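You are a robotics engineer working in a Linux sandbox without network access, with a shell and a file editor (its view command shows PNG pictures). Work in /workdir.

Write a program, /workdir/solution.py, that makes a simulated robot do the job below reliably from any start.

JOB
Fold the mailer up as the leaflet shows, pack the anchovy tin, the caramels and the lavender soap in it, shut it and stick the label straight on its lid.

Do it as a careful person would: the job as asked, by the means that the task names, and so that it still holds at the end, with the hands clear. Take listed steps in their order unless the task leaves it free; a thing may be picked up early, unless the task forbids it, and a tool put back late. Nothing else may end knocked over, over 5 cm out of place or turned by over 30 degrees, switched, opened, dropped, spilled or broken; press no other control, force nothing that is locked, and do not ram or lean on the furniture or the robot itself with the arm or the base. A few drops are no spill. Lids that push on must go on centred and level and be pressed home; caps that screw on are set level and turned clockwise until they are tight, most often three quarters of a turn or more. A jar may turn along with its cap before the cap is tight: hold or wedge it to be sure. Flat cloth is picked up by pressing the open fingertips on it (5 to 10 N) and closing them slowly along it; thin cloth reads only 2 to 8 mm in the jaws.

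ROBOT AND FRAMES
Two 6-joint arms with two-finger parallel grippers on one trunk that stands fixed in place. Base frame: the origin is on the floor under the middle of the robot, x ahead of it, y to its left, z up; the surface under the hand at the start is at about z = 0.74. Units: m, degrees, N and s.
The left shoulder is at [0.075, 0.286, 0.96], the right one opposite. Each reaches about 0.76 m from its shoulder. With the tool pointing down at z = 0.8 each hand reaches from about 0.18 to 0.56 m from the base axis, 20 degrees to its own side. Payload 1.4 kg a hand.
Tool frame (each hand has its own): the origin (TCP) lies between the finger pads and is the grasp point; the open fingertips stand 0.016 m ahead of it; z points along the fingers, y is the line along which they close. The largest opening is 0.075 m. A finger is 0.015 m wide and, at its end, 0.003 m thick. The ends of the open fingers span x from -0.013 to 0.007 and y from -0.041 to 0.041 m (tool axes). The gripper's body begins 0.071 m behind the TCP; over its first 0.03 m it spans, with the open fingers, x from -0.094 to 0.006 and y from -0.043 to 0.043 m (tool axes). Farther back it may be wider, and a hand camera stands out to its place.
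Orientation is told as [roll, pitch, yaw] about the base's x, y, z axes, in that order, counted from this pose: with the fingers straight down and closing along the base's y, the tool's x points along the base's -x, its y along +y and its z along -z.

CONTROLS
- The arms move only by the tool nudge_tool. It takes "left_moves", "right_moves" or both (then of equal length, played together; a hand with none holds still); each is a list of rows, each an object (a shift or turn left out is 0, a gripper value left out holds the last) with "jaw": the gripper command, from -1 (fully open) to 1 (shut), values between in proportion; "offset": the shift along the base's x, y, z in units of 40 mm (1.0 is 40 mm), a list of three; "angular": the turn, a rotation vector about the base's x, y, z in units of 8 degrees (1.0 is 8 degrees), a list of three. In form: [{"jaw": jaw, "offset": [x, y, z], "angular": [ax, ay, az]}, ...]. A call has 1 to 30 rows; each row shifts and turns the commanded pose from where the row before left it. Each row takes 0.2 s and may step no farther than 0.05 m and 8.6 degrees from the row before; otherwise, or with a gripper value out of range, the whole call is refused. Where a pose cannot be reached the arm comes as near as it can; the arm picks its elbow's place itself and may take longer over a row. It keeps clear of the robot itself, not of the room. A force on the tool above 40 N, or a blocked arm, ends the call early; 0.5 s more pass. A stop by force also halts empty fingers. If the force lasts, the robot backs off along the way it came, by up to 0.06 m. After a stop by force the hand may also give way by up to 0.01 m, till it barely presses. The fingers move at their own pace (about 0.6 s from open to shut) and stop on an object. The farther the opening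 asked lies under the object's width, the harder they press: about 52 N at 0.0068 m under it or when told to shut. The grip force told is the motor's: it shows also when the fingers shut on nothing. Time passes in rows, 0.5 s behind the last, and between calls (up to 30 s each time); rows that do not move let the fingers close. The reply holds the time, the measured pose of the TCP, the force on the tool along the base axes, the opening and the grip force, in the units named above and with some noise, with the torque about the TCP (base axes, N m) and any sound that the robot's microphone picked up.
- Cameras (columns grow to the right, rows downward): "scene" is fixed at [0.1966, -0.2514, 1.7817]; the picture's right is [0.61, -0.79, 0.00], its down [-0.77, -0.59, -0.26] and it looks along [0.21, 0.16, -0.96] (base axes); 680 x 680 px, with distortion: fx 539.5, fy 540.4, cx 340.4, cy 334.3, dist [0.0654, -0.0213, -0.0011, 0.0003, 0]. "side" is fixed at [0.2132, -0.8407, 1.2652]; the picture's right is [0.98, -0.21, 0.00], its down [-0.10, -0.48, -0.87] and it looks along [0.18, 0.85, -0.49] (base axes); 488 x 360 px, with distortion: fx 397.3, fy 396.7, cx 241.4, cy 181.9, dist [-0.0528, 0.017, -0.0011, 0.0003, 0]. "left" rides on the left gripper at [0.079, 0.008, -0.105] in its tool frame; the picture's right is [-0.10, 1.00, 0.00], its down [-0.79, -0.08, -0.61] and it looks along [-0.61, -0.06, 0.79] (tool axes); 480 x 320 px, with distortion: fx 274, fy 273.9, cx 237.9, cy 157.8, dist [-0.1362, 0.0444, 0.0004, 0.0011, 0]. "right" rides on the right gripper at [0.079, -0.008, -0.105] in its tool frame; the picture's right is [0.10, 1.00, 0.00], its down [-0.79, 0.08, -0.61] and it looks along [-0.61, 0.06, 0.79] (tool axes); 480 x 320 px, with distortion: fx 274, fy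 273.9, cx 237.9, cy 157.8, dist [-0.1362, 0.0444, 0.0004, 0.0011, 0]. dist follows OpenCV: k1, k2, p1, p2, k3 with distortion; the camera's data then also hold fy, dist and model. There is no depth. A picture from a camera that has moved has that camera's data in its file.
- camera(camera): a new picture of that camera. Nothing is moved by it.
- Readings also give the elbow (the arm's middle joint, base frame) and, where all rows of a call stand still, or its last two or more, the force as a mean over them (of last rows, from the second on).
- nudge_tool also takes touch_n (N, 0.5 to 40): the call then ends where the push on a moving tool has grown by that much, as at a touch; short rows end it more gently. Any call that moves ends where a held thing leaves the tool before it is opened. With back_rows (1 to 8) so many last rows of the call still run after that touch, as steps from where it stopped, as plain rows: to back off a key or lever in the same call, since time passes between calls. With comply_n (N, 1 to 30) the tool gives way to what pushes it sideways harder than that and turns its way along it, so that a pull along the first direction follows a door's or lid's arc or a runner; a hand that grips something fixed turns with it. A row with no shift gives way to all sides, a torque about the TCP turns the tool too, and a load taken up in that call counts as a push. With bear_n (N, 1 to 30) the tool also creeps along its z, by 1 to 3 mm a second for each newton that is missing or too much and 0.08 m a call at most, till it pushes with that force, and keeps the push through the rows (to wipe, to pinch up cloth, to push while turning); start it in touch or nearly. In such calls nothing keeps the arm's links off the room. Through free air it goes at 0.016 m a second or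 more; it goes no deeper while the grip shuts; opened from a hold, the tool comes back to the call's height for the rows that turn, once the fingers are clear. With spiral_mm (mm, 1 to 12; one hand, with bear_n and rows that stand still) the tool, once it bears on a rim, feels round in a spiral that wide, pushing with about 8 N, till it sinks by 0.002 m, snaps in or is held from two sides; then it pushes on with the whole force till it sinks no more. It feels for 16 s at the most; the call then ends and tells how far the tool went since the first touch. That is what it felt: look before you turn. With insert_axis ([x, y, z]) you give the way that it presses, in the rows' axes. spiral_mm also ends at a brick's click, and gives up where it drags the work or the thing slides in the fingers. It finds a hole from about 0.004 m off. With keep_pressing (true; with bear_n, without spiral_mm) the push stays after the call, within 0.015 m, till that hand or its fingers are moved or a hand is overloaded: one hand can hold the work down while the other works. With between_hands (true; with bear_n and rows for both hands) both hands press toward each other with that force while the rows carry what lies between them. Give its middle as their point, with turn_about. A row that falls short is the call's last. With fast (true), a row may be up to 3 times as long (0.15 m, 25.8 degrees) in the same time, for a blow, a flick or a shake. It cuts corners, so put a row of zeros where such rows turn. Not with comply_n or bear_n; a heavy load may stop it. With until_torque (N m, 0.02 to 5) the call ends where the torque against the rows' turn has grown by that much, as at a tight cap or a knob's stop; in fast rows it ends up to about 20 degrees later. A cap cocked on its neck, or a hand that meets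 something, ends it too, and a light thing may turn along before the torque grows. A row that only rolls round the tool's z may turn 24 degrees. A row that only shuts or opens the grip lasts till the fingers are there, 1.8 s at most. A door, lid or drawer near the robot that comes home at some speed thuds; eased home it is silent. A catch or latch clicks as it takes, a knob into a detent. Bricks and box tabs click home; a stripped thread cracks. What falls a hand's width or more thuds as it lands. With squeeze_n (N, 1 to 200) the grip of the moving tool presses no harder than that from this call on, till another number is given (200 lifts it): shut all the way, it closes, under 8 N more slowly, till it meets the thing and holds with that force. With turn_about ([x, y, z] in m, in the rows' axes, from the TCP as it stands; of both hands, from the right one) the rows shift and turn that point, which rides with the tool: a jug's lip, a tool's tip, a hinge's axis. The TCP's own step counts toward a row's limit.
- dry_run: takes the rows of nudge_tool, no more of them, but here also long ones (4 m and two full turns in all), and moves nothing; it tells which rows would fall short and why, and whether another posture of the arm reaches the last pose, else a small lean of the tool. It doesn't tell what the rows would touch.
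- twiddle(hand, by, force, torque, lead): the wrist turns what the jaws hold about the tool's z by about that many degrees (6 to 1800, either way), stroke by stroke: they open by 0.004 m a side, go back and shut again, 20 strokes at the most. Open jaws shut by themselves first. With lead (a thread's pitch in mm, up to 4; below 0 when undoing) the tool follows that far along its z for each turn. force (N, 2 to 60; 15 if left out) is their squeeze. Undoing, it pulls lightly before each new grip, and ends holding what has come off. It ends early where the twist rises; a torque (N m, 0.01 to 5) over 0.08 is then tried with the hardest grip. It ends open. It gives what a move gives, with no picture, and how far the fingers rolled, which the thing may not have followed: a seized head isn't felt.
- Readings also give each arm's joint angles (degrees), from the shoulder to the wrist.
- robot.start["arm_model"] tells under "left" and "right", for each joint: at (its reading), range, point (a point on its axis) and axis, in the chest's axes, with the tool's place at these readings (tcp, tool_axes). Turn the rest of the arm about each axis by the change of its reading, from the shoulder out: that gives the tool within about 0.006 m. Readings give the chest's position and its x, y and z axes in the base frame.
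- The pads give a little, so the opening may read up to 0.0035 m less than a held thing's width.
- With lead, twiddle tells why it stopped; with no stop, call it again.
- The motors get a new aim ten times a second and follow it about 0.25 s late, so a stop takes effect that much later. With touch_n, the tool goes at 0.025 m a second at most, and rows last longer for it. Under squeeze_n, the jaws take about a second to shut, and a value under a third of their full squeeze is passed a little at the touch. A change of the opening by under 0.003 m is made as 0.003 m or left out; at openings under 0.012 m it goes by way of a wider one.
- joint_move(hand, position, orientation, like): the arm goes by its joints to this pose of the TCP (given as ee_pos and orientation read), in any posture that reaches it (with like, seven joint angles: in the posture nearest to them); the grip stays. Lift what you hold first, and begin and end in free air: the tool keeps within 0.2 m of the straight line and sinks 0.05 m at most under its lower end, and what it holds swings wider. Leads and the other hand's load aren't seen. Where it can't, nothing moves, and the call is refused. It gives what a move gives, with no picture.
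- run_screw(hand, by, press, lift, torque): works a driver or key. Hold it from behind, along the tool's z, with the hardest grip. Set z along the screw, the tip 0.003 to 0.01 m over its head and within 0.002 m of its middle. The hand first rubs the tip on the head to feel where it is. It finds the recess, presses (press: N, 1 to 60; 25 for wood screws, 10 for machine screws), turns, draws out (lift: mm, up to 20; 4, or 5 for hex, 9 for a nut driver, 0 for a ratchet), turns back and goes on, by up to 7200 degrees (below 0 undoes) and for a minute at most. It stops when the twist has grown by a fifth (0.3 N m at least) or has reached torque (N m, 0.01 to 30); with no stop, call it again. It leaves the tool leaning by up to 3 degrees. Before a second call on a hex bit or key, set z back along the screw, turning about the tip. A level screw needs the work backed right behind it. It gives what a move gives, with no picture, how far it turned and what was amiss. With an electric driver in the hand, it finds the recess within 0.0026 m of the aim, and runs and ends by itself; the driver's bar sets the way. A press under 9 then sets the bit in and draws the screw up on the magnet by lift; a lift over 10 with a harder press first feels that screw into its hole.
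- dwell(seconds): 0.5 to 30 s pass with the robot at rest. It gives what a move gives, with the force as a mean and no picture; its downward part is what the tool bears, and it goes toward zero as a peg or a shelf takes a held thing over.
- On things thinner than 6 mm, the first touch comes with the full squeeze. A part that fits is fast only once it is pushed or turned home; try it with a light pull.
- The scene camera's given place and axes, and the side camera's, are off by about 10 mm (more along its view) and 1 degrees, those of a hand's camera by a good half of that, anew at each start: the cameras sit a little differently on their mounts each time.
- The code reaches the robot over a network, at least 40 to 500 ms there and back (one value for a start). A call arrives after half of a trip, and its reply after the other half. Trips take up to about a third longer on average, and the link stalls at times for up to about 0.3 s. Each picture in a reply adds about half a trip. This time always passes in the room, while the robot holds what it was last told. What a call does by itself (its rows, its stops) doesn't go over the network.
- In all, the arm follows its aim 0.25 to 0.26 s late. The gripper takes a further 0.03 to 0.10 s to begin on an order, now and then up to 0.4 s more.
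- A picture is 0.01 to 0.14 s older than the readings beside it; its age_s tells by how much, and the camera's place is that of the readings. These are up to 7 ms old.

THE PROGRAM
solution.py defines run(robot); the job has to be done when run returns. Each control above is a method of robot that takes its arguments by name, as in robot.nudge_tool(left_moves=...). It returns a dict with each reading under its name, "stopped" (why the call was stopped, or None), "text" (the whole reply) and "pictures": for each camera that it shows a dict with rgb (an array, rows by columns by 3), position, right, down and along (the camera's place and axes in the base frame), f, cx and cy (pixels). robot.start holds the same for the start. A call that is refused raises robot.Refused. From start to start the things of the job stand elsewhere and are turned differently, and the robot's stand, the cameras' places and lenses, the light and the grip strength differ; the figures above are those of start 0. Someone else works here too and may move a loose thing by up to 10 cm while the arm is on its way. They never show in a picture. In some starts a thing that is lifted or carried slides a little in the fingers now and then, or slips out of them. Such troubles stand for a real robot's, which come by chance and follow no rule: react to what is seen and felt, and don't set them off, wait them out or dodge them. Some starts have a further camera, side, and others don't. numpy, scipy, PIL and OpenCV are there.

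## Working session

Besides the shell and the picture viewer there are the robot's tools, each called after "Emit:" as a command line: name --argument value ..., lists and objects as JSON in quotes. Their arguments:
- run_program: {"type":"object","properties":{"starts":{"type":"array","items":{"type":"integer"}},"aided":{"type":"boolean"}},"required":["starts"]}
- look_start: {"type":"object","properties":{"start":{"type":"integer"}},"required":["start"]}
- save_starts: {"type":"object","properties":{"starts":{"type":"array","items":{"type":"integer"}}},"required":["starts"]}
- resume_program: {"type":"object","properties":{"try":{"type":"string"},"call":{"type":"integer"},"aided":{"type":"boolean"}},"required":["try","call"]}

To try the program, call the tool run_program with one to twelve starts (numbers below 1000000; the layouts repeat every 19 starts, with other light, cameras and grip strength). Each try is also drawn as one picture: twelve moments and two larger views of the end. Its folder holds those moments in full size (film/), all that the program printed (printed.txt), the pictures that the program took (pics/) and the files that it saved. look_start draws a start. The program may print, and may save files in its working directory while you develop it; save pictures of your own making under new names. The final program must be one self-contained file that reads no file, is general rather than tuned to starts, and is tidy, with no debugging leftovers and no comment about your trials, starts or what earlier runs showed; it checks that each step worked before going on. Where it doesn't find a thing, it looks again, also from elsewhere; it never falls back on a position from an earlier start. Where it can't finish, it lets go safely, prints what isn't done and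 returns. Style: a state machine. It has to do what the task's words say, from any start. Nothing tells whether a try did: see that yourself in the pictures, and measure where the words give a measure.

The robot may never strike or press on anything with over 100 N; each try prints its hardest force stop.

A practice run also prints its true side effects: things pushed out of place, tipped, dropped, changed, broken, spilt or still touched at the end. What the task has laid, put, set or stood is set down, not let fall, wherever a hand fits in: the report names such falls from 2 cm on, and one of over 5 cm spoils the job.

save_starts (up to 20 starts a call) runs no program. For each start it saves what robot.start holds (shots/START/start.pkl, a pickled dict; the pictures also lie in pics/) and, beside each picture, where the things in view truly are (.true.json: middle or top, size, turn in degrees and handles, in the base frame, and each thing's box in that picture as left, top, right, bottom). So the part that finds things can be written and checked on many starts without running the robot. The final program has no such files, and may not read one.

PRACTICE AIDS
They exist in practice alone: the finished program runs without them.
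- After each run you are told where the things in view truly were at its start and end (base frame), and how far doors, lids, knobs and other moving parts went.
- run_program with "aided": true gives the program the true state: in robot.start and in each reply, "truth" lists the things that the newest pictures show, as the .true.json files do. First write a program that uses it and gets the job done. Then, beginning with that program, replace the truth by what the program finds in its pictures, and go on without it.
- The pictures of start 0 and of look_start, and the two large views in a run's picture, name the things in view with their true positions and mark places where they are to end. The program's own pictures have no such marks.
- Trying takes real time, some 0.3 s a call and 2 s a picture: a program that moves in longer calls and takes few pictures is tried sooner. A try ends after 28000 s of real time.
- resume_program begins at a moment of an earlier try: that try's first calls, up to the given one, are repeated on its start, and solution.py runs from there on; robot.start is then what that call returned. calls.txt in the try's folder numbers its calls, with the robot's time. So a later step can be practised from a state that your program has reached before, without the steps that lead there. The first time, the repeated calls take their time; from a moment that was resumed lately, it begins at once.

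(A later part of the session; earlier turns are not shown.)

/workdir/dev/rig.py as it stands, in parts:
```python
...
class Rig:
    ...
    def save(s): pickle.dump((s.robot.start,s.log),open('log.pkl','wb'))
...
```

Emit:
resume_program --try "106_start315" --call 1073 --aided true

```text
start 315: the program ran to its end; ended at 1659 s after 4 calls; force stops 0; side effects: gp box lid is still touched; gp box flap is still touched; picture: runs/107_start315/film.png
truly, at the start (base frame, m): mailer middle [0.373, 0.103, 0.741], turned -38.0 degrees; anchovy tin middle [0.471, 0.585, 0.749], turned -140.0 degrees; mailer inside top [0.376, 0.106, 0.743], turned -38.0 degrees; caramels middle [0.285, 0.364, 0.749], turned 105.0 degrees; lavender soap middle [0.427, -0.344, 0.749], turned -38.0 degrees; label middle [0.627, -0.211, 0.815], turned -119.0 degrees; mailer left back ear middle [0.332, 0.248, 0.741], turned to 0.0 degrees (shut 90.0, open 0.0); mailer left outer wall middle [0.27, 0.183, 0.741], turned to -0.0 degrees (shut 90.0, open 0.0); mailer left wall top middle [0.243, 0.204, 0.741], turned to 0.0 degrees (shut 90.0, open 0.0); mailer left inner wall middle [0.216, 0.225, 0.741], turned to 0.0 degrees (shut 90.0, open 0.0); mailer left lid wing middle [0.396, 0.313, 0.741], turned to 0.0 degrees (shut 90.0, open 0.0); mailer back wall middle [0.429, 0.175, 0.741], turned to -0.0 degrees (shut 90.0, open 0.0); mailer left front ear middle [0.223, 0.107, 0.741], turned to -0.0 degrees (shut 90.0, open 0.0); mailer lid middle [0.483, 0.245, 0.741], turned to -0.0 degrees (shut 90.0, open 0.0); mailer front wall middle [0.318, 0.032, 0.741], turned to 0.0 degrees (shut 90.0, open 0.0); mailer tuck flap middle [0.535, 0.313, 0.741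], turned to -0.0 degrees (shut 90.0, open 0.0)
truly, at the end (base frame, m): mailer middle [0.395, 0.009, 0.741], turned -103.0 degrees; anchovy tin middle [0.404, 0.059, 0.752], turned 166.0 degrees; caramels middle [0.399, 0.005, 0.752], turned -15.0 degrees; lavender soap middle [0.387, -0.045, 0.752], turned -14.0 degrees; label middle [0.627, -0.211, 0.815], turned -119.0 degrees; mailer tuck flap middle [0.342, 0.021, 0.827], turned to 96.4 degrees (shut 90.0, open 0.0); mailer lid middle [0.401, 0.007, 0.829], turned to 63.6 degrees (shut 90.0, open 0.0); mailer front wall middle [0.338, 0.022, 0.773], turned to 89.5 degrees (shut 90.0, open 0.0); mailer left lid wing middle [0.41, 0.094, 0.808], turned to 91.9 degrees (shut 90.0, open 0.0); mailer right lid wing middle [0.372, -0.075, 0.808], turned to 91.3 degrees (shut 90.0, open 0.0); mailer left wall top middle [0.417, 0.101, 0.804], turned to 93.3 degrees (shut 90.0, open 0.0); mailer right wall top middle [0.374, -0.084, 0.804], turned to 92.9 degrees (shut 90.0, open 0.0); mailer left outer wall middle [0.417, 0.105, 0.773], turned to 89.6 degrees (shut 90.0, open 0.0); mailer back wall middle [0.452, -0.004, 0.773], turned to 91.2 degrees (shut 90.0, open 0.0); mailer right inner wall middle [0.375, -0.08, 0.773], turned to 86.5 degrees (shut 90.0, open 0.0); mailer right outer wall middle [0.374, -0.087, 0.773], turned to 89.6 degrees (shut 90.0, open 0.0)
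truly, parts that move: mailer left back ear turns from 90 (shut) to 0 (open) degrees: 0 at the start, -22.3 to 139.1 on the way, 89.5 at the end; mailer left outer wall turns from 90 (shut) to 0 (open) degrees: -0 at the start, -0 to 90.4 on the way, 89.6 at the end; mailer left wall top turns from 90 (shut) to 0 (open) degrees: 0 at the start, 0 to 98.1 on the way, 93.3 at the end; mailer left inner wall turns from 90 (shut) to 0 (open) degrees: 0 at the start, 0 to 107.7 on the way, 86.1 at the end; mailer left lid wing turns from 90 (shut) to 0 (open) degrees: 0 at the start, -7.2 to 154.5 on the way, 91.9 at the end; mailer back wall turns from 90 (shut) to 0 (open) degrees: -0 at the start, -0 to 100.6 on the way, 91.2 at the end; mailer left front ear turns from 90 (shut) to 0 (open) degrees: -0 at the start, -29.1 to 143.8 on the way, 89.5 at the end; mailer lid turns from 90 (shut) to 0 (open) degrees: -0 at the start, -15.6 to 63.6 on the way, 63.6 at the end
, 'tilt': 0, 'foot_top_z': [0.743, 0.761]}
right {'name': 'lavender soap', 'centre': [0.387, -0.045, 0.752], 'yaw': -14.0, 'tilt': 0, 'foot_top_z': [0.743, 0.761]}
right {'name': 'label', 'centre': [0.627, -0.211, 0.815], 'yaw': -119.0, 'tilt': 0, 'foot_top_z': [0.814, 0.816]}
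right {'name': 'mailer tuck flap', 'centre': [0.342, 0.021, 0.827], 'handles': [[0.336, 0.022, 0.808]], 'moves': 'turns', 'axis': [-0.22, -0.98, 0.0], 'pivot': [0.351, 0.019, 0.853], 'now': 96.5, 'shut_open': [90.0, 0.0]}
right {'name': 'mailer lid', 'centre': [0.401, 0.007, 0.829], 'moves': 'turns', 'axis': [-0.22, -0.98, 0.0], 'pivot': [0.452, -0.004, 0.804], 'now': 63.6, 'shut_open': [90.0, 0.0]}
right {'name': 'mailer front wall', 'centre': [0.338, 0.022, 0.773], 'moves': 'turns', 'axis': [0.22, 0.98, 0.0], 'pivot': [0.338, 0.022, 0.741], 'now': 89.5, 'shut_open': [90.0, 0.0]}
right {'name': 'mailer left lid wing', 'centre': [0.41, 0.094, 0.808], 'handles': [[0.39, 0.098, 0.793]], 'moves': 'turns', 'axis': [-0.88, 0.2, 0.42], 'pivot': [0.422, 0.092, 0.828], 'now': 91.9, 'shut_open': [90.0, 0.0]}
right {'name': 'mailer right lid wing', 'centre': [0.372, -0.075, 0.808], 'handles': [[0.352, -0.07, 0.793]], 'moves': 'turns', 'axis': [0.88, -0.2, -0.42], 'pivot': [0.383, -0.078, 0.828], 'now': 91.3, 'shut_open': [90.0, 0.0]}
right {'name': 'mailer left wall top', 'centre': [0.417, 0.101, 0.804], 'moves': 'turns', 'axis': [0.98, -0.22, 0.0], 'pivot': [0.417, 0.105, 0.805], 'now': 93.3, 'shut_open': [90.0, 0.0]}
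right {'name': 'mailer right wall top', 'centre': [0.374, -0.084, 0.804], 'moves': 'turns', 'axis': [-0.98, 0.22, 0.0], 'pivot': [0.374, -0.088, 0.805], 'now': 92.9, 'shut_open': [90.0, 0.0]}
right {'name': 'mailer left outer wall', 'centre': [0.417, 0.105, 0.773], 'moves': 'turns', 'axis': [0.98, -0.22, 0.0], 'pivot': [0.417, 0.105, 0.741], 'now': 89.6, 'shut_open': [90.0, 0.0]}
right {'name': 'mailer back wall', 'centre': [0.452, -0.004, 0.773], 'moves': 'turns', 'axis': [-0.22, -0.98, 0.0], 'pivot': [0.453, -0.004, 0.741], 'now': 91.2, 'shut_open': [90.0, 0.0]}
right {'name': 'mailer right inner wall', 'centre': [0.375, -0.08, 0.773], 'handles': [[0.375, -0.08, 0.75]], 'moves': 'turns', 'axis': [-0.98, 0.22, 0.0], 'pivot': [0.375, -0.081, 0.804], 'now': 86.5, 'shut_open': [90.0, 0.0]}
right {'name': 'mailer right outer wall', 'centre': [0.374, -0.087, 0.773], 'moves': 'turns', 'axis': [-0.98, 0.22, 0.0], 'pivot': [0.374, -0.087, 0.741], 'now': 89.6, 'shut_open': [90.0, 0.0]}
```

```bash
cd /workdir; cp /tmp/sol_106.py solution.py; head -c 900 runs/107_start315/printed.txt; echo; ls runs/107_start315/pics; python - <<'E'
from PIL import Image
import glob,os
d='runs/107_start315/pics/'
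fs=sorted(glob.glob(d+'*.png'))[-4:]
ims=[]
for f in fs:
    im=Image.open(f).convert('RGB')
    if 'scene' in f: im=im.crop((260,300,500,480)).resize((720,540),Image.LANCZOS)
    elif 'side' in f: im=im.crop((170,80,370,230)).resize((720,540),Image.LANCZOS)
    else: im=im.resize((720,480))
    ims.append(im)
W=Image.new('RGB',(720*2,540*2))
for i,im in enumerate(ims): W.paste(im,((i%2)*720,(i//2)*540))
W.save('/tmp/m.png')
E
grep -h -E "forked|pressed" runs/104_start19[0-3]/trace.txt | head -60
```

```text
{'stopped': 'stopped in row 1 (right hand): the held thing left the tool; the commanded pose is now the measured one', 'clock': 1657.8, 'right_ee_pos': [0.3523, 0.0167, 0.8412], 'right_orientation': [-30.0, -25.7, 92.0], 'right_ft_force': [-1.5, -0.1, 1.0], 'right_wrist_torque': [-0.01, -0.03, 0.01], 'right_opening': 0.038, 'right_grip_force': 1.8, 'right_joint angles': [54.2, 21.4, 0.0, 120.9, 0.0, 99.5, -34.1], 'right_elbow': [0.128, -0.206, 1.2062], "right joints allow a turn about the tool's z of": [160.0, -80.0]}
scene {'name': 'mailer', 'centre': [0.395, 0.009, 0.741], 'yaw': -103.0, 'tilt': 0, 'foot_top_z': [0.74, 0.743]}
scene {'name': 'anchovy tin', 'centre': [0.404, 0.059, 0.752], 'yaw': 166.0, 'tilt': 0, 'foot_top_z': [0.743, 0.761]}
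scene {'name': 'mailer inside', 'top': [0.399, 0.008, 0.743], 'yaw': -103.0}
scene {'name': 'caramels', 'centre': [0.399, 0.005, 0.752], 'yaw': -
1137_scene.json
1137_scene.png
1138_side.json
1138_side.png
1139_left.json
1139_left.png
1140_right.json
1140_right.png
  [221] pressed l [-115.2   36.2    5.2] miss [ 3.6 -5.6  3.4] felt [2.4 0.3 4.7]
  [275] pressed r [-115.2  -32.3    6.2] miss [3.6 1.8 2.4] felt [4.1 0.3 0.6]
  [1518] pressed 10 0.0381 [-5.8 -4.1 18.4] r [-42.3 -82.7  68.3] miss [14.3 -1.3  4.7] felt [  7.1   1.3 -25.4]
  [1523] pressed 10 0.0204 [ -9.3 -13.   14. ] r [-38.9 -87.1  71.8] miss [10.9 -6.9  3.2] felt [ 3.7 -0.1 -9. ]
  [1524] pressed 17 0.0204 [-6.  -7.6 18.3] r [-39.6 -86.5  70.4] miss [11.6 -7.5  4.6] felt [  3.9   0.5 -15.9]
  [1525] pressed 24 0.0204 [ -7.2 -11.8  21.6] r [-40.1 -85.7  69.5] miss [12.1 -8.3  5.5] felt [  4.9   1.4 -23.9]
  [1527] pressed 14 0.0178 [ -8.6 -13.8  18.4] r [-38.6 -85.6  70.7] miss [10.6 -8.4  2.3] felt [  3.6  -0.  -10.5]
  [1528] pressed 20 0.0178 [-5.3 -8.4 20.1] r [-38.9 -85.5  70.5] miss [10.9 -8.5  2.5] felt [  3.8   0.6 -16.6]
  [1529] pressed 26 0.0178 [ -7.5 -11.7  23.2] r [-39.2 -85.3  69.3] miss [11.2 -8.7  3.7] felt [  4.    1.2 -22.7]
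  [1530] pressed 31 0.0178 [-2.  -5.  24.3] r [-39.6 -85.2  68.7] miss [11.6 -8.8  4.3] felt [  4.1   1.7 -27.8]
  [301] pressed r [-114.9  -30.4    6.1] miss [ 3.3 -0.2  2.4] felt [ 3.5 -0.   0.4]
```

View /tmp/m.png

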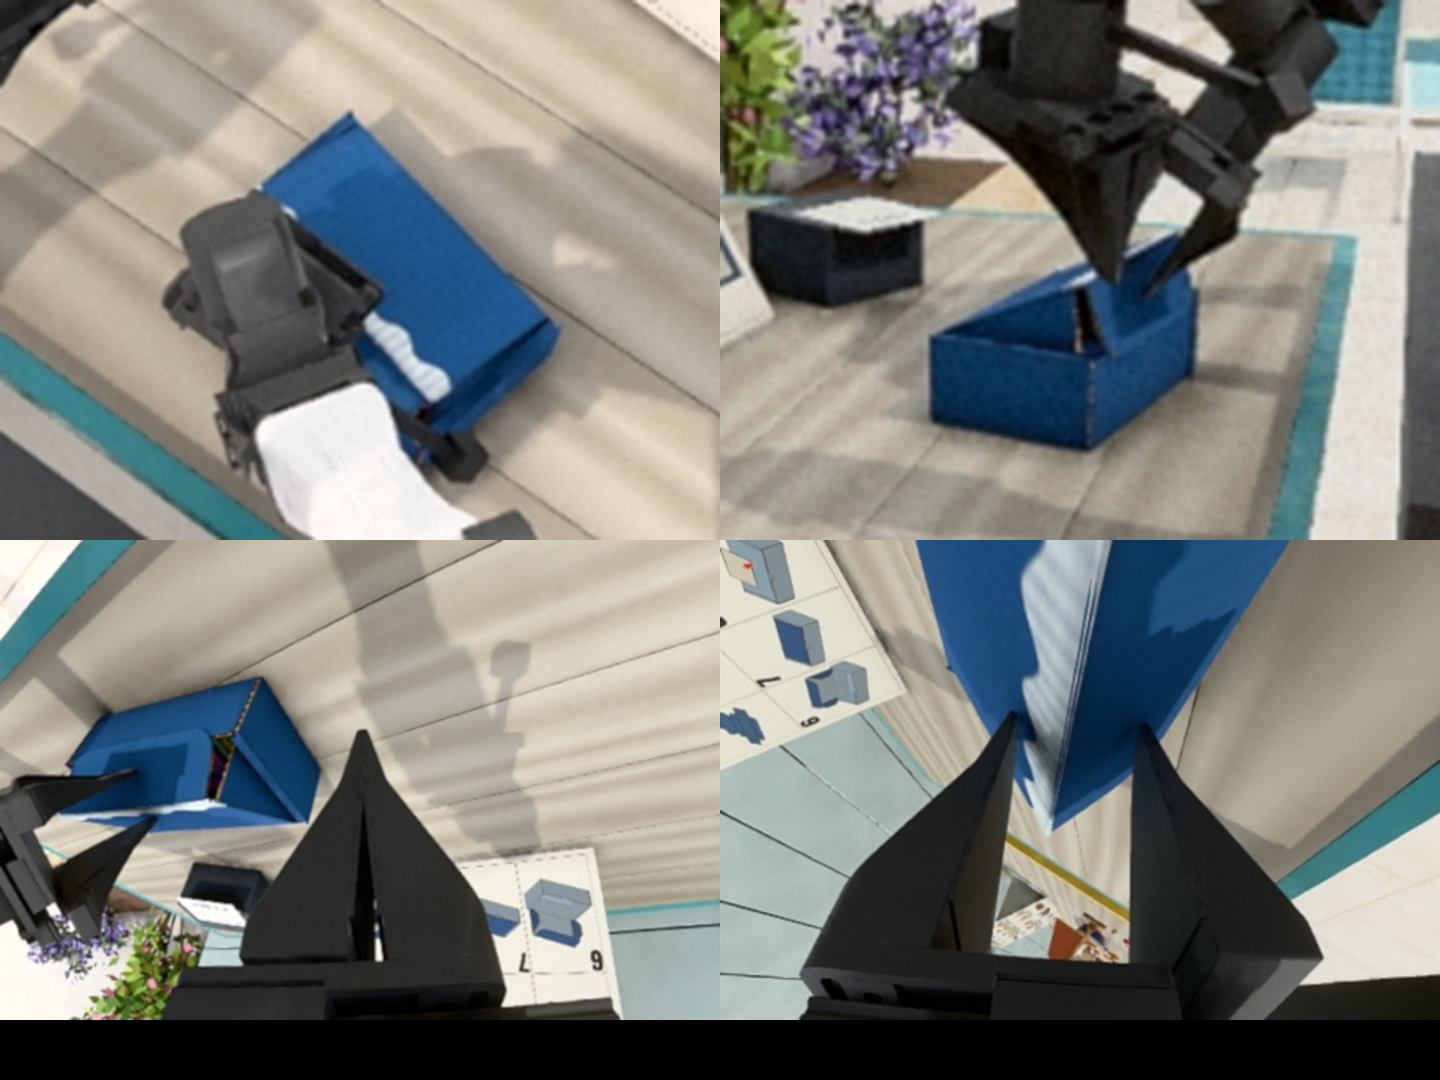

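```bash
cd /workdir; sed -n '/^class Hands/,$p' src/a_motion.py
```

```text
class Hands:
    """Moves both arms along paths of true tool poses."""

    carrying = False

    def __init__(self, robot):
        self.robot = robot
        self.arms = {h: Arm(h, robot.start) for h in HANDS}
        self.reply = robot.start
        self.heard = ""

    def __getitem__(self, hand):
        return self.arms[hand]

    def call(self, tool, **arguments):
        reply = getattr(self.robot, tool)(**arguments)
        self.heard += "".join(row for row in reply["text"].splitlines() if row.startswith("heard"))
        if "left_ee_pos" in reply:
            self.reply = reply
            for arm in self.arms.values():
                arm.read(reply)
        return reply

    def send(self, commands, jaws=None, free=False, **options):
        """Play lists of commands, one for each hand that moves; free says that they end in free air."""
        count = max(len(c) for c in commands.values())
        commands = {h: [self[h].command] + c + c[-1:] * (count - len(c)) for h, c in commands.items()}
        jaws = {h: np.pad(np.atleast_1d(j), (0, count), "edge") for h, j in (jaws or {}).items() if j is not None}
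        rows = []
        for k in range(count):
            steps = {h: gap(c[k + 1], c[k]) for h, c in commands.items()}
            parts = int(max(max(length(s[:3]) / 0.048, length(s[3:]) / 0.145) for s in steps.values())) + 1
            rows += [{h: (s / parts, {"jaw": float(jaws[h][k])} if h in jaws else {}) for h, s in steps.items()}] * parts
        for h in commands:
            self[h].before = self[h].q.copy()
        while rows:
            played = self.play(rows[:30], **options)
            if played is None:
                if max(length(gap(c[-1], self[h].command) * [1, 1, 1, 0.2, 0.2, 0.2]) for h, c in commands.items()) > 0.04:
                    raise Trouble("an arm fell short of its path")
                break
            rows = rows[played:]
        for h in commands:
            if free and not self[h].adrift:
                self[h].learn()

    def play(self, rows, **options):
        """Play rows, each a step and a jaw for the hands that move. Gives how many are done, or None if one fell short.

        Card that springs from between the fingers stops the arms, and so does a push that takes too long a lead;
        they then take up their commands again.
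        """
        reply = self.call("nudge_tool", **{h + "_moves": [{"offset": (row[h][0][:3] / 0.04).tolist(), **row[h][1],
                                                           "angular": (np.degrees(row[h][0][3:]) / 8).tolist()} for row in rows]
                                           for h in rows[0]}, **options)
        stop = reply["stopped"]
        short = re.search(r"(\w+) hand out of reach.*?row (\d+).*?short by ([\d.]+) m", reply["text"])
        last = re.search(r"row (\d+)", stop or "")
        played = int(last[1] if last else short[2] if short else len(rows))
        for h in rows[0]:
            for k, row in enumerate(rows[:played], 1):
                lost = float(short[3]) if short and short[1] == h and k == played else 0.0
                self[h].command = moved(self[h].command, row[h][0] * max(0.0, 1 - lost / (length(row[h][0][:3]) + 1e-9)))
        for h, arm in self.arms.items():
            arm.adrift |= bool(stop or short and h in rows[0])
        strained = [arm for h, arm in self.arms.items() if f"({h} hand): the arm was blocked" in (stop or "")
                    and played == len(rows) < 30 and length(arm.push) > 4 and arm.leash > 0.06]
        if stop and not strained and (self.carrying or "left the tool" not in stop):
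            self.halt(stop)
        if stop:
            for arm in strained:
                arm.leash -= 0.007
                arm.command = arm.order()
            commands = {h: [arm.command] * 2 for h, arm in self.arms.items()}
            for arm in self.arms.values():
                arm.command = arm.read_pose.copy()
            self.send(commands)
        return None if short and not stop else played

    def halt(self, stop):
        """The robot has stopped, and its commands now stand where the arms are."""
        for arm in self.arms.values():
            arm.restart()
            arm.adrift = True
        raise (Overload if "passed its limit" in stop else Trouble)(stop)

    def wait(self, seconds):
        stop = self.call("dwell", seconds=seconds)["stopped"]
        if stop:
            self.halt(stop)

    def ease(self, hand):
        """Take the lead out of the command: the hand stays where it is, and pushes no more."""
        arm, command = self[hand], self[hand].command
        arm.restart()
        arm.command = command
        self.send({hand: line(command, arm.order(), 0.015) + [arm.order()] * 2})

    def anchor(self, hand):
        """In free air: make sure that the command stands where it is thought to."""
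        arm = self[hand]
        angles = Rotation.from_matrix(arm.command[:3, :3] @ DOWN).as_euler("xyz", degrees=True)
        try:
            self.call("joint_move", hand=hand, position=arm.command[:3, 3].tolist(), orientation=angles.tolist(),
                      like=self.reply[hand + "_joint angles"])
            arm.adrift = False
        except self.robot.Refused:
            arm.adrift = True

    def follow(self, paths, jaws=None, rest=0, pushes=None, **options):
        commands = {h: self[h].plan(path, (pushes or {}).get(h)) for h, path in paths.items()}
        self.send({h: c + c[-1:] * rest for h, c in commands.items()}, jaws, **options)

    def go(self, hand, *poses, step=0.03, jaw=None, rest=0, push=None, **options):
        """Straight lines through the poses, slowly over the last stretch."""
        path = [self[hand].goal]
        for T in poses:
            path += line(path[-1], T, step)
        path[-1:] = line(path[-2], path[-1], 0.0101)
        self.follow({hand: path[1:]}, {hand: jaw}, rest, {hand: push}, **options)

    def press(self, hand, push, rows=3):
        """Stay, and push with this force."""
        self.follow({hand: [self[hand].goal] * rows}, pushes={hand: push})

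    def seat(self, hand):
        """Take the pose in which a hand has come to rest on something as its goal, so that it presses only as asked."""
        arm = self[hand]
        arm.goal, arm.goal_q = arm.pose, arm.solve(arm.pose)

    def settle(self, hand, within=0.0012, tries=3):
        """In free air: correct the command till the tip is where it should be."""
        arm = self[hand]
        for _ in range(tries):
            miss = arm.miss()
            if np.linalg.norm(miss[:3]) < within and np.linalg.norm(miss[3:]) < 0.015:
                break
            self.send({hand: [arm.correct()] * 2}, free=True)

    def limber(self):
        """Rock all joints a little, to learn their friction."""
        middle = {h: np.clip(arm.goal_q, arm.limits[:, 0] + 0.12, arm.limits[:, 1] - 0.12) for h, arm in self.arms.items()}
        for sign in (1, -1, 1, -1):
            paths = {}
            for h, arm in self.arms.items():
                end = middle[h] + sign * np.radians([2, 2, -2, 2, 2, 2])
                paths[h] = [arm.true_pose(arm.errors, q, arm.weight(q), 0) for q in np.linspace(arm.goal_q, end, 5)[1:]]
            self.follow(paths, rest=1, free=True)

    def grip(self, hand, jaw, **options):
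        self.send({hand: [self[hand].command] * 2}, {hand: jaw}, **options)

    def picture(self, camera):
        return self.call("camera", camera=camera)["pictures"][camera]
```

```bash
cd /workdir; sed -n '/^class Sight/,/def scan/p' src/c_sight.py; grep -l forked runs/10[0-5]_*/trace.txt | tr '\n' ' '; grep -l forked runs/9[0-9]_*/trace.txt | tr '\n' ' '
```

```text
class Sight:
    """Keeps track of where the things are, and of the errors of arms and cameras, by fitting edges to pictures."""

    def __init__(self, hands):
        self.hands = hands
        self.cameras = [c for c in CAMERAS if c in hands.robot.start["pictures"]]
        self.state = np.zeros(WHOLE)
        sizes = np.r_[ERROR_SIZES, ERROR_SIZES, ([0.012] * 3 + [0.014] * 3) * 2, [0.01] * 3 * len(COLOURS)]
        self.doubt = np.diag(sizes ** 2)
        self.heights = {}  # of the things that are known and lie still
        self.root = "floor"  # the panel that lies on the table

    def pose(self, thing, state=None):
        x, y, yaw = (self.state if state is None else state)[STATE[thing]]
        return frame([x, y, self.heights[thing]], turn(yaw * UP))

    def suppose(self, thing, pose, shift=0.0, swing=0.0):
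        """Take a thing to have gone to a pose, give or take a shift and a swing in degrees."""
        span = STATE[thing]
        self.state[span], self.heights[thing] = (pose[0, 3], pose[1, 3], np.radians(heading(pose))), pose[2, 3]
        self.doubt[span, span] += np.diag([shift, shift, np.radians(swing)]) ** 2

    def view(self, camera, picture=None):
        view = View(camera, picture or self.hands.picture(camera), self.hands)
        pose = self.camera(view, self.state)[0]
        view.hide(pose, np.c_[[0.11] * 21, np.linspace(-0.5, 0.5, 21), [0.83] * 21], [0.055] * 21)
        for hand, arm in self.hands.arms.items():
            q = arm.q + arm.joint_errors(arm.errors, arm.q, arm.weight(arm.q), arm.play)
            points = arm.chain(q)[1]
            balls = np.vstack([balls_at(arm, q, arm.opening), place(arm.foot(arm.errors), np.linspace(points[1], points[2], 5))])
            view.hide(pose, balls, np.r_[RADII, [0.05] * 5] + (0.002 if hand == camera else 0.005))
        return view

    def camera(self, view, state):
        """A camera's pose, and the twist that each number of the state gives it."""
        twists, span, own = np.zeros((WHOLE, 6)), STATE[view.camera], STATE[view.camera + " picture"]
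        errors = state[span]
        if view.camera in HANDS:
            arm, (q, weight, play) = self.hands[view.camera], view.joints
            pose = arm.true_pose(errors, *view.joints) @ view.mount @ frame(errors[30:33], turn(errors[33:]))
            joints = twist(*arm.chain(q + arm.joint_errors(errors, *view.joints))[1:])
            twists[span][:30] = np.vstack([joints * np.reshape(k, (-1, 1)) for k in (1, q - arm.middle, weight, play)] + [np.eye(6)])
        else:
            pose = view.told @ frame(errors[:3], turn(errors[3:]))
        pose = pose @ frame(state[own][:3], turn(state[own][3:6]))
        twists[span][-6:] = twists[own][:6] = np.vstack([np.c_[pose[:3, :3].T, np.zeros((3, 3))], twist(pose[:3, 3], pose[:3, :3].T)])
        return pose, twists

    def parts(self, state):
        """The parts that lie still, their poses, and the twist that each number of the state gives them."""
        parts = [part for part in PARTS if part.thing in self.heights and part.thing != "leaflet"]
        things = {name: self.pose(name, state) for name in self.heights}
        panels = folded(dict(zip(CREASES, np.degrees(state[STATE["creases"]]))))
        base = things.get("mailer", np.eye(4)) @ inverse(panels[self.root])
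        poses = np.array([base @ panels[p.name] if p.thing == "mailer" else things[p.thing] @ p.pose for p in parts])
        creases = np.array([twist(place(base @ panels[c], PANELS[c][1]), (base @ panels[c])[:3, :3] @ np.cross(PANELS[c][2], UP))
                            for c in CREASES])
        twists = np.zeros((len(parts), WHOLE, 6))
        for part, own in zip(parts, twists):
            own[STATE[part.thing]] = np.eye(6)[0], np.eye(6)[1], twist(things[part.thing][:3, 3], UP)
            if part.thing == "mailer":
                own[STATE["creases"]] = creases * [[(c in hinges(part.name)) - (c in hinges(self.root))] for c in CREASES]
        return parts, poses, twists

    def marks(self, view, state, placed, wanted):
        """The marks of the wanted parts that a picture should show as an edge of their colour, or as a thin line in it."""
        (parts, poses, twists), (camera, camera_twists) = placed, self.camera(view, state)
        found = []
        for k, (part, pose) in enumerate(zip(parts, poses)):
            if wanted(part):
                eye, points, outward = place(inverse(pose), camera[:3, 3]), part.marks[:, :3], part.marks[:, 3:6]
                facing = ((eye - points) * outward).sum(1) > 0
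                near = ~facing if part.thing in GOODS else np.full(len(points), eye[2] > 0)
                found.append(np.c_[place(pose, points + np.outer(near, part.thickness * UP)),
                                   place(pose, points + np.outer(~near, part.thickness * UP)), outward @ pose[:3, :3].T,
                                   np.cross(outward, UP) @ pose[:3, :3].T, facing * part.marks[:, 6], [k] * len(points)])
        found = np.vstack(found)
        found = found[view.clear(view.pixels(camera, found[:, :3]))]
        if not len(found):
            return None
        points, behind, outward, along, cut, owner = *np.split(found[:, :12], 4, 1), found[:, 12] > 0, found[:, 13].astype(int)
        pixels = view.pixels(camera, points)
        slopes = np.stack([view.pixels(camera, points + step) - pixels for step in 1e-4 * np.eye(3)], 1) / 1e-4
        across = unit(np.einsum("ni,nij->nj", along, slopes))[:, ::-1] * [1, -1]
        pull = np.einsum("nij,nj->ni", slopes, across)
        way = np.sign((pull * outward).sum(1))[:, None]
        across, pull = across * way, pull * way
        width = cut * (pull * (behind - points)).sum(1)
        probes = np.c_[np.tile([-2.5, -0.8, 1.0, 3.0], (len(points), 1)), width / 2, width + 2.5]
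        planes = np.array([part.planes @ inverse(pose) for part, pose in zip(parts, poses)])
        met, face = cast(camera[:3, 3], view.rays(camera, pixels[:, None] + probes[..., None] * across[:, None]), planes)
        met, face = met.reshape(probes.shape), face.reshape(probes.shape)
        kinds = np.array([p.thing + " block" * (p.name == "block") for p in parts] + [""])
        tinted = (kinds[met] == kinds[owner, None]) & ~np.array([p.cut for p in parts])[met, face]
        inside = tinted[:, 0] & tinted[:, 1] & (met[:, 1] == owner)
        thin = inside & (width > 0.7) & (width < 4) & (met[:, 4] == owner) & tinted[:, 5]
        seen = thin | inside & ~tinted[:, 2] & ~tinted[:, 3]
        seen &= (kinds[owner] != "feeder") | (kinds[met[:, 3]] == "feeder block")
        points, pixels = np.where(thin[:, None], (points + behind) / 2, points), pixels + (thin * width / 2)[:, None] * across
        wrench = np.c_[pull, np.cross(points, pull)][seen]
        rows = np.einsum("nkj,nj->nk", twists[owner[seen]], wrench) - wrench @ camera_twists.T
        rows[:, STATE[view.camera + " picture"].stop - 1] = ~thin[seen]
        return {"view": view, "pixels": pixels[seen], "across": across[seen], "thin": thin[seen], "rows": rows,
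                "state": state.copy(), "thing": kinds[owner[seen]], "part": np.array([p.name for p in parts])[owner[seen]],
                "noise": np.hypot(0.25, length(pull[seen]) * np.where(kinds[owner[seen]] == "mailer", 0.0004, 0.0008))}

    def misses(self, marks, state, reach):
        """How far from its place at this state each mark is seen."""
        bias = STATE[marks["view"].camera + " picture"].stop - 1
        shift = marks["rows"] @ (state - marks["state"]) + marks["rows"][:, bias] * marks["state"][bias]
        pixels, misses = marks["pixels"] + shift[:, None] * marks["across"], np.empty(len(shift))
        for thing in set(marks["thing"]):
            own = marks["thing"] == thing
            misses[own] = marks["view"].edges(thing, pixels[own], marks["across"][own], marks["thin"][own], reach[own])
        return misses

    def all_marks(self, views, state, wanted):
        placed = self.parts(state)
        return [m for m in (self.marks(view, state, placed, wanted) for view in views) if m and len(m["rows"])]

    def fit(self, views, things, slack):
        """Fit the state to pictures; slack holds how many degrees each crease may be off.

        Gives the state, its covariance, and for each mark its camera, thing, part and whether the picture agrees.
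        """
        first = self.state.copy()
        first[STATE["creases"].stop:] = 0
        prior = np.diag(np.concatenate([np.zeros(LASTING), np.radians(slack)] + [PICTURE_DOUBT[c] for c in CAMERAS]) ** 2)
        prior[:LASTING, :LASTING] = self.doubt
        root, state, doubt = np.linalg.cholesky(prior), first, prior
        for k in range(9):
            if k in (0, 2, 4, 6):
                marks = self.all_marks(views, state, lambda part: part.thing in things and part.name != "block")
                if not marks:
                    return first, prior, []
                rows, noise = (np.concatenate([m[key] for m in marks]) for key in ("rows", "noise"))
                scaled = rows @ root
                widest = length(scaled)
            spread = np.maximum(np.sqrt(((rows @ doubt) * rows).sum(1)), widest * 0.55 ** k * (k < 7))
            reach = np.split(np.minimum(2.5 * spread + 2.5, 45), np.cumsum([len(m["rows"]) for m in marks])[:-1])
            misses = np.concatenate([self.misses(m, state, r) for m, r in zip(marks, reach)])
            seen, misses = np.isfinite(misses), np.nan_to_num(misses)
            target = misses + rows @ (state - first)
            for scale in (1.0, 0.5, 0.25):
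                size = np.hypot(noise, 0.7 * scale * spread * (k < 7))
                weights = seen / (1 + (misses / (2 * size)) ** 2) ** 2 / (5 * size ** 2)
                inner = np.linalg.inv(np.eye(WHOLE) + (scaled.T * weights) @ scaled)
                state = first + root @ inner @ (scaled.T @ (weights * target))
                misses = target - rows @ (state - first)
            doubt = root @ inner @ root.T
        agreed = seen & (abs(misses) < 0.6 + 2.5 * noise)
        labels = [(m["view"].camera, thing, part) for m in marks for thing, part in zip(m["thing"], m["part"])]
        return state, doubt, [(*label, ok) for label, ok in zip(labels, agreed)]

    def accept(self, state, doubt):
        self.state, self.doubt = state, doubt[:LASTING, :LASTING].copy()
        for hand, arm in self.hands.arms.items():
            arm.recalibrate(state[STATE[hand]].copy())

    def scan(self, views, creases, angles, step, panel):
runs/103_start19/trace.txt runs/103_start23/trace.txt runs/103_start24/trace.txt runs/103_start33/trace.txt runs/103_start38/trace.txt runs/103_start39/trace.txt runs/103_start42/trace.txt runs/103_start45/trace.txt runs/103_start48/trace.txt runs/103_start56/trace.txt runs/103_start76/trace.txt runs/104_start194/trace.txt runs/104_start197/trace.txt runs/104_start203/trace.txt runs/104_start207/trace.txt grep: runs/9[0-9]_*/trace.txt: No such file or directory
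```

```bash
cd /workdir; for r in 103_start19 103_start33 104_start194 104_start203; do echo $r; grep -A22 "== shut the lid" runs/$r/trace.txt | cut -c1-170 | grep -v -E "locate|room"; done; for f in runs/10[34]_*/trace.txt; do grep -H -E "forked \[56|forked \[69|pressed (7|13|19) r" $f | sed 's/runs.//; s/.trace.txt//' | cut -c1-160; done | head -70
```

```text
103_start19
  [1186] == shut the lid (110,)
  [1191] SEE mailer  369 -49 y8.9 err -20 4 0.9 0.1s
  [1195] forked [2, 63, 36, -14, 16] 0.0478 r [ 44.6  15.6 189. ] miss [ 2.8 -0.6  5.7] felt [ 0.7  0.  -1.7]
  [1196] forked [6, 80, 35, -2, 14] 0.0508 r [ 36.4  15.1 175.5] miss [ 0.8 -0.1  6.8] felt [ 0.7 -0.2 -2.3]
  [1197] forked [9, 96, 34, 12, 7] 0.0439 r [ 31.6  15.5 165.1] miss [-2.1 -0.5  3.7] felt [ 0.7 -0.5 -1.5]
  [1198] forked [12, 102, 34, 22, 0] 0.0388 r [ 30.2  15.9 158.9] miss [-7.9 -0.9  0.9] felt [ 0.2 -0.5 -1.6]
  [1199] forked [30, 104, 34, 24, 0] 0.0389 r [ -5.2  14.3 137.2] miss [0.8 0.7 5.3] felt [ 0.2 -0.2 -2. ]
  [1200] forked [45, 105, 34, 26, 0] 0.0389 r [-24.1  13.9 117.8] miss [2.7 1.1 4.7] felt [-0.4 -0.8 -0.3]
  [1201] forked [56, 110, 34, 27, 0] 0.0377 r [-33.9  13.5  98.9] miss [4.7 1.5 6.5] felt [ 0.5 -0.3 -1.2]
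  [1202] forked [69, 110, 33, 27, 0] 0.0376 r [-41.   13.2  77. ] miss [4.9 1.8 8. ] felt [-1.8 -1.9  2.9]
  [1203] forked [73, 75, 27, 26, 0] 0.0449 r [-43.   14.2  81.6] miss [-2.7  0.8  2.3] felt [-3.2 -1.4  2.1]
  [1204] forked [81, 25, 22, 25, 0] 0.0478 r [-47.6  14.2  73.9] miss [-4.9  0.8  5. ] felt [-2.6 -1.8  3.7]
  [1205] forked [91, -8, 22, 24, 0] 0.0447 r [-52.4  12.6  63.3] miss [-2.1  2.4  2.3] felt [-0.2 -0.2 -3.2]
  [1206] pressed 7 r [-52.5  12.7  63.3] miss [-1.9  2.3  2.2] felt [-0.3 -0.2 -3.4]
  [1216] SEE mailer  368 -49 y8.8 err -22 4 0.8 L=91(91) T=88(88) RW=92(93) 0.2s
  [1216] SEE mailer  368 -49 y8.8 err -22 4 0.8 0.2s
  [1216] scan lid 91 84 -22
--- snapshot at call 1216
103_start33
  [1060] == shut the lid (110,)
  [1065] SEE mailer  389 -10 y-0.2 err -11 -4 -0.2 0.2s
  [1069] forked [2, 63, 36, -14, 16] 0.0493 r [ 45.4  15.7 188.5] miss [ 2.1 -0.7  6.2] felt [ 0.1 -0.6 -0. ]
  [1070] forked [6, 80, 35, -2, 14] 0.0493 r [ 36.5  15.4 176.3] miss [ 0.7 -0.4  6. ] felt [ 0.4 -0.5 -2. ]
  [1071] forked [9, 96, 34, 12, 7] 0.0434 r [ 30.1  15.7 165. ] miss [-0.6 -0.7  3.8] felt [ 0.9 -0.5 -2. ]
  [1072] forked [12, 102, 34, 22, 0] 0.0378 r [ 26.8  15.6 157.1] miss [-4.5 -0.6  2.7] felt [ 0.1 -0.6 -3.4]
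  [1073] forked [30, 104, 34, 24, 0] 0.0381 r [ -7.8  12.3 136.6] miss [3.4 2.7 5.9] felt [ 0.2 -0.2 -2.6]
  [1074] forked [45, 105, 34, 26, 0] 0.0381 r [-24.   12.4 119.3] miss [2.5 2.6 3.3] felt [ 0.4  0.1 -2.7]
  [1075] forked [56, 110, 34, 27, 0] 0.0381 r [-34.3  11.7 100.4] miss [5.1 3.3 5. ] felt [ 0.9 -0.3 -2. ]
   [1076] STOPPED stopped in row 3 (right hand): the held thing left the tool; the commanded pose is now the measured one
  [1078] forked [69, 110, 33, 27, 0] 0.0375 r [-42.7  11.7  75.5] miss [6.6 3.3 9.5] felt [ 1.5 -0.2 -2.1]
  [1079] forked [73, 75, 27, 26, 0] 0.044 r [-41.8  12.9  82.1] miss [-3.9  2.1  1.8] felt [-2.2 -0.7 -0.9]
  [1080] forked [81, 25, 22, 25, 0] 0.047 r [-47.4  12.7  72.9] miss [-5.1  2.3  6. ] felt [-2.1 -0.9  0.2]
  [1081] forked [91, -8, 22, 24, 0] 0.0468 r [-52.4   9.8  63.7] miss [-2.1  5.2  1.9] felt [-0.4  0.9 -6.9]
  [1082] pressed 7 r [-52.5  10.   63.7] miss [-1.9  5.   1.8] felt [-0.1  1.3 -7.5]
  [1092] SEE mailer  389 -12 y-1.0 err -12 -4 -0.0 L=91(91) T=88(88) LW=92(95) RW=92(92) 0.3s
  [1092] SEE mailer  389 -12 y-1.0 err -12 -4 -0.0 0.3s
  [1092] scan lid 91 84 -17
104_start194
  [1318] == shut the lid (110,)
  [1323] SEE mailer  369 -0 y-0.3 err -14 -2 -1.3 LW=94(92) LI=90(86) RI=90(86) 0.2s
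  [1327] forked [2, 63, 36, -14, 16] 0.0486 r [ 46.6  13.6 190.4] miss [0.8 1.4 4.3] felt [ 0.1  0.1 -0.7]
  [1328] forked [6, 80, 35, -2, 14] 0.0486 r [ 36.8  13.1 176.8] miss [0.3 1.9 5.5] felt [ 0.6  0.2 -1.9]
  [1329] forked [9, 96, 34, 12, 7] 0.0429 r [ 28.9  13.  164.2] miss [0.7 2.  4.6] felt [ 1.3  0.4 -3.4]
  [1330] forked [12, 102, 34, 22, 0] 0.0403 r [ 29.8  13.5 161. ] miss [-7.5  1.5 -1.2] felt [ 0.2  0.4 -3.8]
  [1331] forked [30, 104, 34, 24, 0] 0.038 r [ -6.6  11.6 138.3] miss [2.2 3.4 4.2] felt [ 0.2  0.3 -3.6]
  [1332] forked [45, 105, 34, 26, 0] 0.0376 r [-26.1  11.4 118.8] miss [4.6 3.6 3.7] felt [ 1.2  0.8 -3.9]
   [1333] STOPPED stopped in row 4 (right hand): the held thing left the tool; the commanded pose is now the measured one
  [1334] forked [56, 110, 34, 27, 0] 0.0376 r [-36.6  10.6  99.3] miss [7.3 4.4 6.1] felt [ 3.1  1.5 -4.6]
  [1335] forked [69, 110, 33, 27, 0] 0.0372 r [-41.1  12.2  77.3] miss [5.  2.8 7.7] felt [ 2.6  1.  -2.7]
  [1336] forked [73, 75, 27, 26, 0] 0.0437 r [-42.3  11.   79.8] miss [-3.4  4.   4.1] felt [-2.  -0.2 -1.1]
  [1337] forked [81, 25, 22, 25, 0] 0.0467 r [-47.1  11.1  74.3] miss [-5.4  3.9  4.6] felt [-2.2 -0.3 -0.7]
  [1338] forked [91, -8, 22, 24, 0] 0.0467 r [-48.7  10.6  64.3] miss [-5.7  4.4  1.2] felt [-0.7  1.  -5.8]
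  [1339] pressed 7 r [-48.8  10.7  64.3] miss [-5.6  4.3  1.2] felt [-0.7  1.1 -6. ]
  [1349] SEE mailer  371 1 y-1.1 err -15 -1 -1.1 L=91(91) T=88(88) LI=90(86) RI=90(86) 0.3s
  [1349] SEE mailer  371 1 y-1.1 err -15 -1 -1.1 LI=90(86) RI=90(86) 0.3s
  [1349] scan lid 91 84 -11
104_start203
  [1473] == shut the lid (110,)
  [1478] SEE mailer  384 -49 y0.3 err -8 -1 0.3 0.2s
  [1482] forked [2, 63, 36, -14, 16] 0.0493 r [ 46.8  14.9 190.1] miss [0.7 0.1 4.6] felt [-0.  -0.2 -1. ]
  [1483] forked [6, 80, 35, -2, 14] 0.0493 r [ 39.1  14.1 177.6] miss [-1.9  0.9  4.7] felt [ 0.4  0.1 -2.5]
  [1484] forked [9, 96, 34, 12, 7] 0.0435 r [ 31.9  14.4 166.1] miss [-2.3  0.6  2.7] felt [ 0.8 -0.1 -2.1]
  [1485] forked [12, 102, 34, 22, 0] 0.0377 r [ 29.8  14.6 158.1] miss [-7.5  0.4  1.7] felt [ 0.2  0.1 -3.2]
  [1486] forked [30, 104, 34, 24, 0] 0.0381 r [ -4.2  12.6 137.9] miss [-0.2  2.4  4.6] felt [ 0.   0.3 -3.5]
  [1487] forked [45, 105, 34, 26, 0] 0.0381 r [-20.3  12.3 121.6] miss [-1.1  2.7  1. ] felt [ 0.6  0.7 -4.3]
  [1488] forked [56, 110, 34, 27, 0] 0.0381 r [-32.9  11.9 101.2] miss [3.7 3.1 4.2] felt [ 1.2  0.3 -3. ]
  [1489] forked [69, 110, 33, 27, 0] 0.036 r [-40.1  11.9  76.3] miss [4.  3.1 8.7] felt [ 0.8 -0.3 -2.1]
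  [1490] forked [73, 75, 27, 26, 0] 0.0445 r [-40.   15.2  83.4] miss [-5.7 -0.2  0.5] felt [-2.1 -0.4 -1. ]
  [1491] forked [81, 25, 22, 25, 0] 0.0476 r [-45.1  14.9  75.7] miss [-7.4  0.1  3.2] felt [-2.1 -0.8  0. ]
  [1492] forked [91, -8, 22, 24, 0] 0.0445 r [-47.8  13.7  63.8] miss [-6.7  1.3  1.8] felt [-0.7 -0.  -4. ]
  [1493] pressed 7 r [-47.8  13.7  63.9] miss [-6.6  1.3  1.6] felt [-0.6  0.3 -4.7]
  [1503] SEE mailer  386 -48 y-0.2 err -8 1 -0.2 L=91(91) T=88(88) LW=92(92) RW=92(92) 0.3s
  [1503] SEE mailer  386 -48 y-0.2 err -8 1 -0.2 0.3s
  [1503] scan lid 91 84 -17
--- snapshot at call 1503
103_start19:  [1201] forked [56, 110, 34, 27, 0] 0.0377 r [-33.9  13.5  98.9] miss [4.7 1.5 6.5] felt [ 0.5 -0.3 -1.2]
103_start19:  [1202] forked [69, 110, 33, 27, 0] 0.0376 r [-41.   13.2  77. ] miss [4.9 1.8 8. ] felt [-1.8 -1.9  2.9]
103_start19:  [1206] pressed 7 r [-52.5  12.7  63.3] miss [-1.9  2.3  2.2] felt [-0.3 -0.2 -3.4]
103_start23:  [1506] forked [56, 110, 34, 27, 0] 0.0378 r [-10.9  15.3 128.9] miss [-18.3  -0.3 -23.5] felt [ 4.2  3.9 -9.6]
103_start23:  [1507] forked [69, 110, 33, 27, 0] 0.0379 r [-35.2  16.1  82.8] miss [-0.9 -1.1  2.2] felt [ 0.6 -0.1 -2. ]
103_start23:  [1511] pressed 7 r [-46.6  15.6  65.2] miss [-7.9 -0.6  0.4] felt [-1.  -0.1 -5.7]
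103_start24:  [1194] forked [56, 110, 34, 27, 0] 0.036 r [-32.1  11.6  99.8] miss [2.9 3.4 5.6] felt [ 1.8  0.8 -5.1]
103_start24:  [1195] forked [69, 110, 33, 27, 0] 0.0378 r [-40.   11.4  78.3] miss [3.9 3.6 6.7] felt [ 1.3  0.  -2.7]
103_start24:  [1199] pressed 7 r [-54.2   9.9  64.7] miss [-0.2  5.1  0.8] felt [-0.3  0.7 -5.6]
103_start33:  [1075] forked [56, 110, 34, 27, 0] 0.0381 r [-34.3  11.7 100.4] miss [5.1 3.3 5. ] felt [ 0.9 -0.3 -2. ]
103_start33:  [1078] forked [69, 110, 33, 27, 0] 0.0375 r [-42.7  11.7  75.5] miss [6.6 3.3 9.5] felt [ 1.5 -0.2 -2.1]
103_start33:  [1082] pressed 7 r [-52.5  10.   63.7] miss [-1.9  5.   1.8] felt [-0.1  1.3 -7.5]
103_start38:  [1188] forked [56, 110, 34, 27, 0] 0.0382 r [-34.6  11.7  96.3] miss [5.3 3.3 9. ] felt [-0.2 -1.3 -0.3]
103_start38:  [1191] forked [69, 110, 33, 27, 0] 0.0358 r [-41.   11.3  76.3] miss [4.9 3.7 8.7] felt [ 1.  -0.3 -1.6]
103_start38:  [1195] pressed 7 r [-48.2  12.7  63.7] miss [-6.2  2.3  1.8] felt [-1.1  0.  -5.1]
103_start39:  [1762] forked [56, 110, 34, 27, 0] 0.0382 r [-34.5  11.3  99.1] miss [5.2 3.7 6.2] felt [ 1.6  0.6 -1.5]
103_start39:  [1764] forked [69, 110, 33, 27, 0] 0.0374 r [-36.3  12.6  78.5] miss [0.1 2.4 6.5] felt [ 0.3 -0.4 -1.1]
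103_start39:  [1768] pressed 7 r [-50.   10.2  65.6] miss [-4.5  4.8 -0.1] felt [-0.6  1.4 -7.7]
103_start42:  [1382] forked [56, 110, 34, 27, 0] 0.0378 r [-29.   13.  109.4] miss [-0.2  2.  -4. ] felt [ 3.5  2.  -6.8]
103_start42:  [1385] forked [69, 110, 33, 27, 0] 0.0381 r [-43.1  12.7  77.4] miss [7.  2.3 7.6] felt [ 1.5 -0.2 -2.3]
103_start42:  [1389] pressed 7 r [-51.7  13.5  64.7] miss [-2.8  1.5  0.8] felt [-0.8 -0.1 -5.7]
103_start45:  [1503] forked [56, 110, 34, 27, 0] 0.0382 r [-34.5  15.6 100.9] miss [ 5.3 -0.6  4.4] felt [ 1.1 -0.9 -2. ]
103_start45:  [1504] forked [69, 110, 33, 27, 0] 0.0374 r [-41.6  15.5  78.8] miss [ 5.4 -0.5  6.2] felt [ 1.6 -0.6 -2.4]
103_start45:  [1508] pressed 7 r [-52.6  10.1  64.7] miss [-1.9  4.9  0.9] felt [-0.7  0.2 -4.8]
103_start48:  [1121] forked [56, 110, 34, 27, 0] 0.0373 r [-35.9  10.5 103.3] miss [6.7 4.5 2.1] felt [ 2.8  1.1 -4. ]
103_start48:  [1122] forked [69, 110, 33, 27, 0] 0.0373 r [-41.9  10.4  77.7] miss [5.8 4.6 7.3] felt [ 0.4 -0.5 -0. ]
103_start48:  [1126] pressed 7 r [-50.5  10.6  65. ] miss [-4.   4.4  0.5] felt [-0.8  0.7 -6. ]
103_start56:  [1310] forked [56, 110, 34, 27, 0] 0.036 r [-36.6  10.5  98.4] miss [7.4 4.5 6.9] felt [ 2.2  0.8 -3.5]
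103_start56:  [1311] forked [69, 110, 33, 27, 0] 0.0384 r [-40.2  11.2  76.8] miss [4.1 3.8 8.2] felt [-1.4 -1.1  0.7]
103_start56:  [1315] pressed 7 r [-49.4  14.1  63.9] miss [-5.1  0.9  1.7] felt [-0.4  0.1 -4.4]
103_start76:  [1106] forked [56, 110, 34, 27, 0] 0.0377 r [-34.8  11.5  98.6] miss [5.6 3.5 6.8] felt [ 0.3 -0.3 -1.3]
103_start76:  [1107] forked [69, 110, 33, 27, 0] 0.0371 r [-42.2  11.8  77.9] miss [6.  3.2 7.1] felt [ 3.7  1.4 -4.6]
103_start76:  [1111] pressed 7 r [-49.5  12.9  64.1] miss [-4.9  2.1  1.4] felt [-0.7 -0.1 -3.9]
104_start194:  [1334] forked [56, 110, 34, 27, 0] 0.0376 r [-36.6  10.6  99.3] miss [7.3 4.4 6.1] felt [ 3.1  1.5 -4.6]
104_start194:  [1335] forked [69, 110, 33, 27, 0] 0.0372 r [-41.1  12.2  77.3] miss [5.  2.8 7.7] felt [ 2.6  1.  -2.7]
104_start194:  [1339] pressed 7 r [-48.8  10.7  64.3] miss [-5.6  4.3  1.2] felt [-0.7  1.1 -6. ]
104_start197:  [1564] forked [56, 110, 34, 27, 0] 0.0362 r [-31.7  11.7 101.8] miss [2.4 3.3 3.6] felt [ 1.   0.2 -3. ]
104_start197:  [1565] forked [69, 110, 33, 27, 0] 0.0362 r [-39.2  11.6  77.9] miss [3.  3.4 7.1] felt [-0.4 -1.1 -0.7]
104_start197:  [1569] pressed 7 r [-49.7  12.   64.8] miss [-4.8  3.   0.7] felt [-0.8  0.3 -4.9]
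104_start203:  [1488] forked [56, 110, 34, 27, 0] 0.0381 r [-32.9  11.9 101.2] miss [3.7 3.1 4.2] felt [ 1.2  0.3 -3. ]
104_start203:  [1489] forked [69, 110, 33, 27, 0] 0.036 r [-40.1  11.9  76.3] miss [4.  3.1 8.7] felt [ 0.8 -0.3 -2.1]
104_start203:  [1493] pressed 7 r [-47.8  13.7  63.9] miss [-6.6  1.3  1.6] felt [-0.6  0.3 -4.7]
104_start207:  [1248] forked [56, 110, 34, 27, 0] 0.0382 r [-33.3  11.4 101.7] miss [4.1 3.6 3.7] felt [ 2.4  1.3 -3.7]
104_start207:  [1251] forked [69, 110, 33, 27, 0] 0.0376 r [-38.2  12.7  78.5] miss [2.1 2.3 6.5] felt [ 0.8  0.1 -1.1]
104_start207:  [1255] pressed 7 r [-49.7  12.   65.1] miss [-4.8  3.   0.4] felt [-0.9  0.3 -5.1]
```

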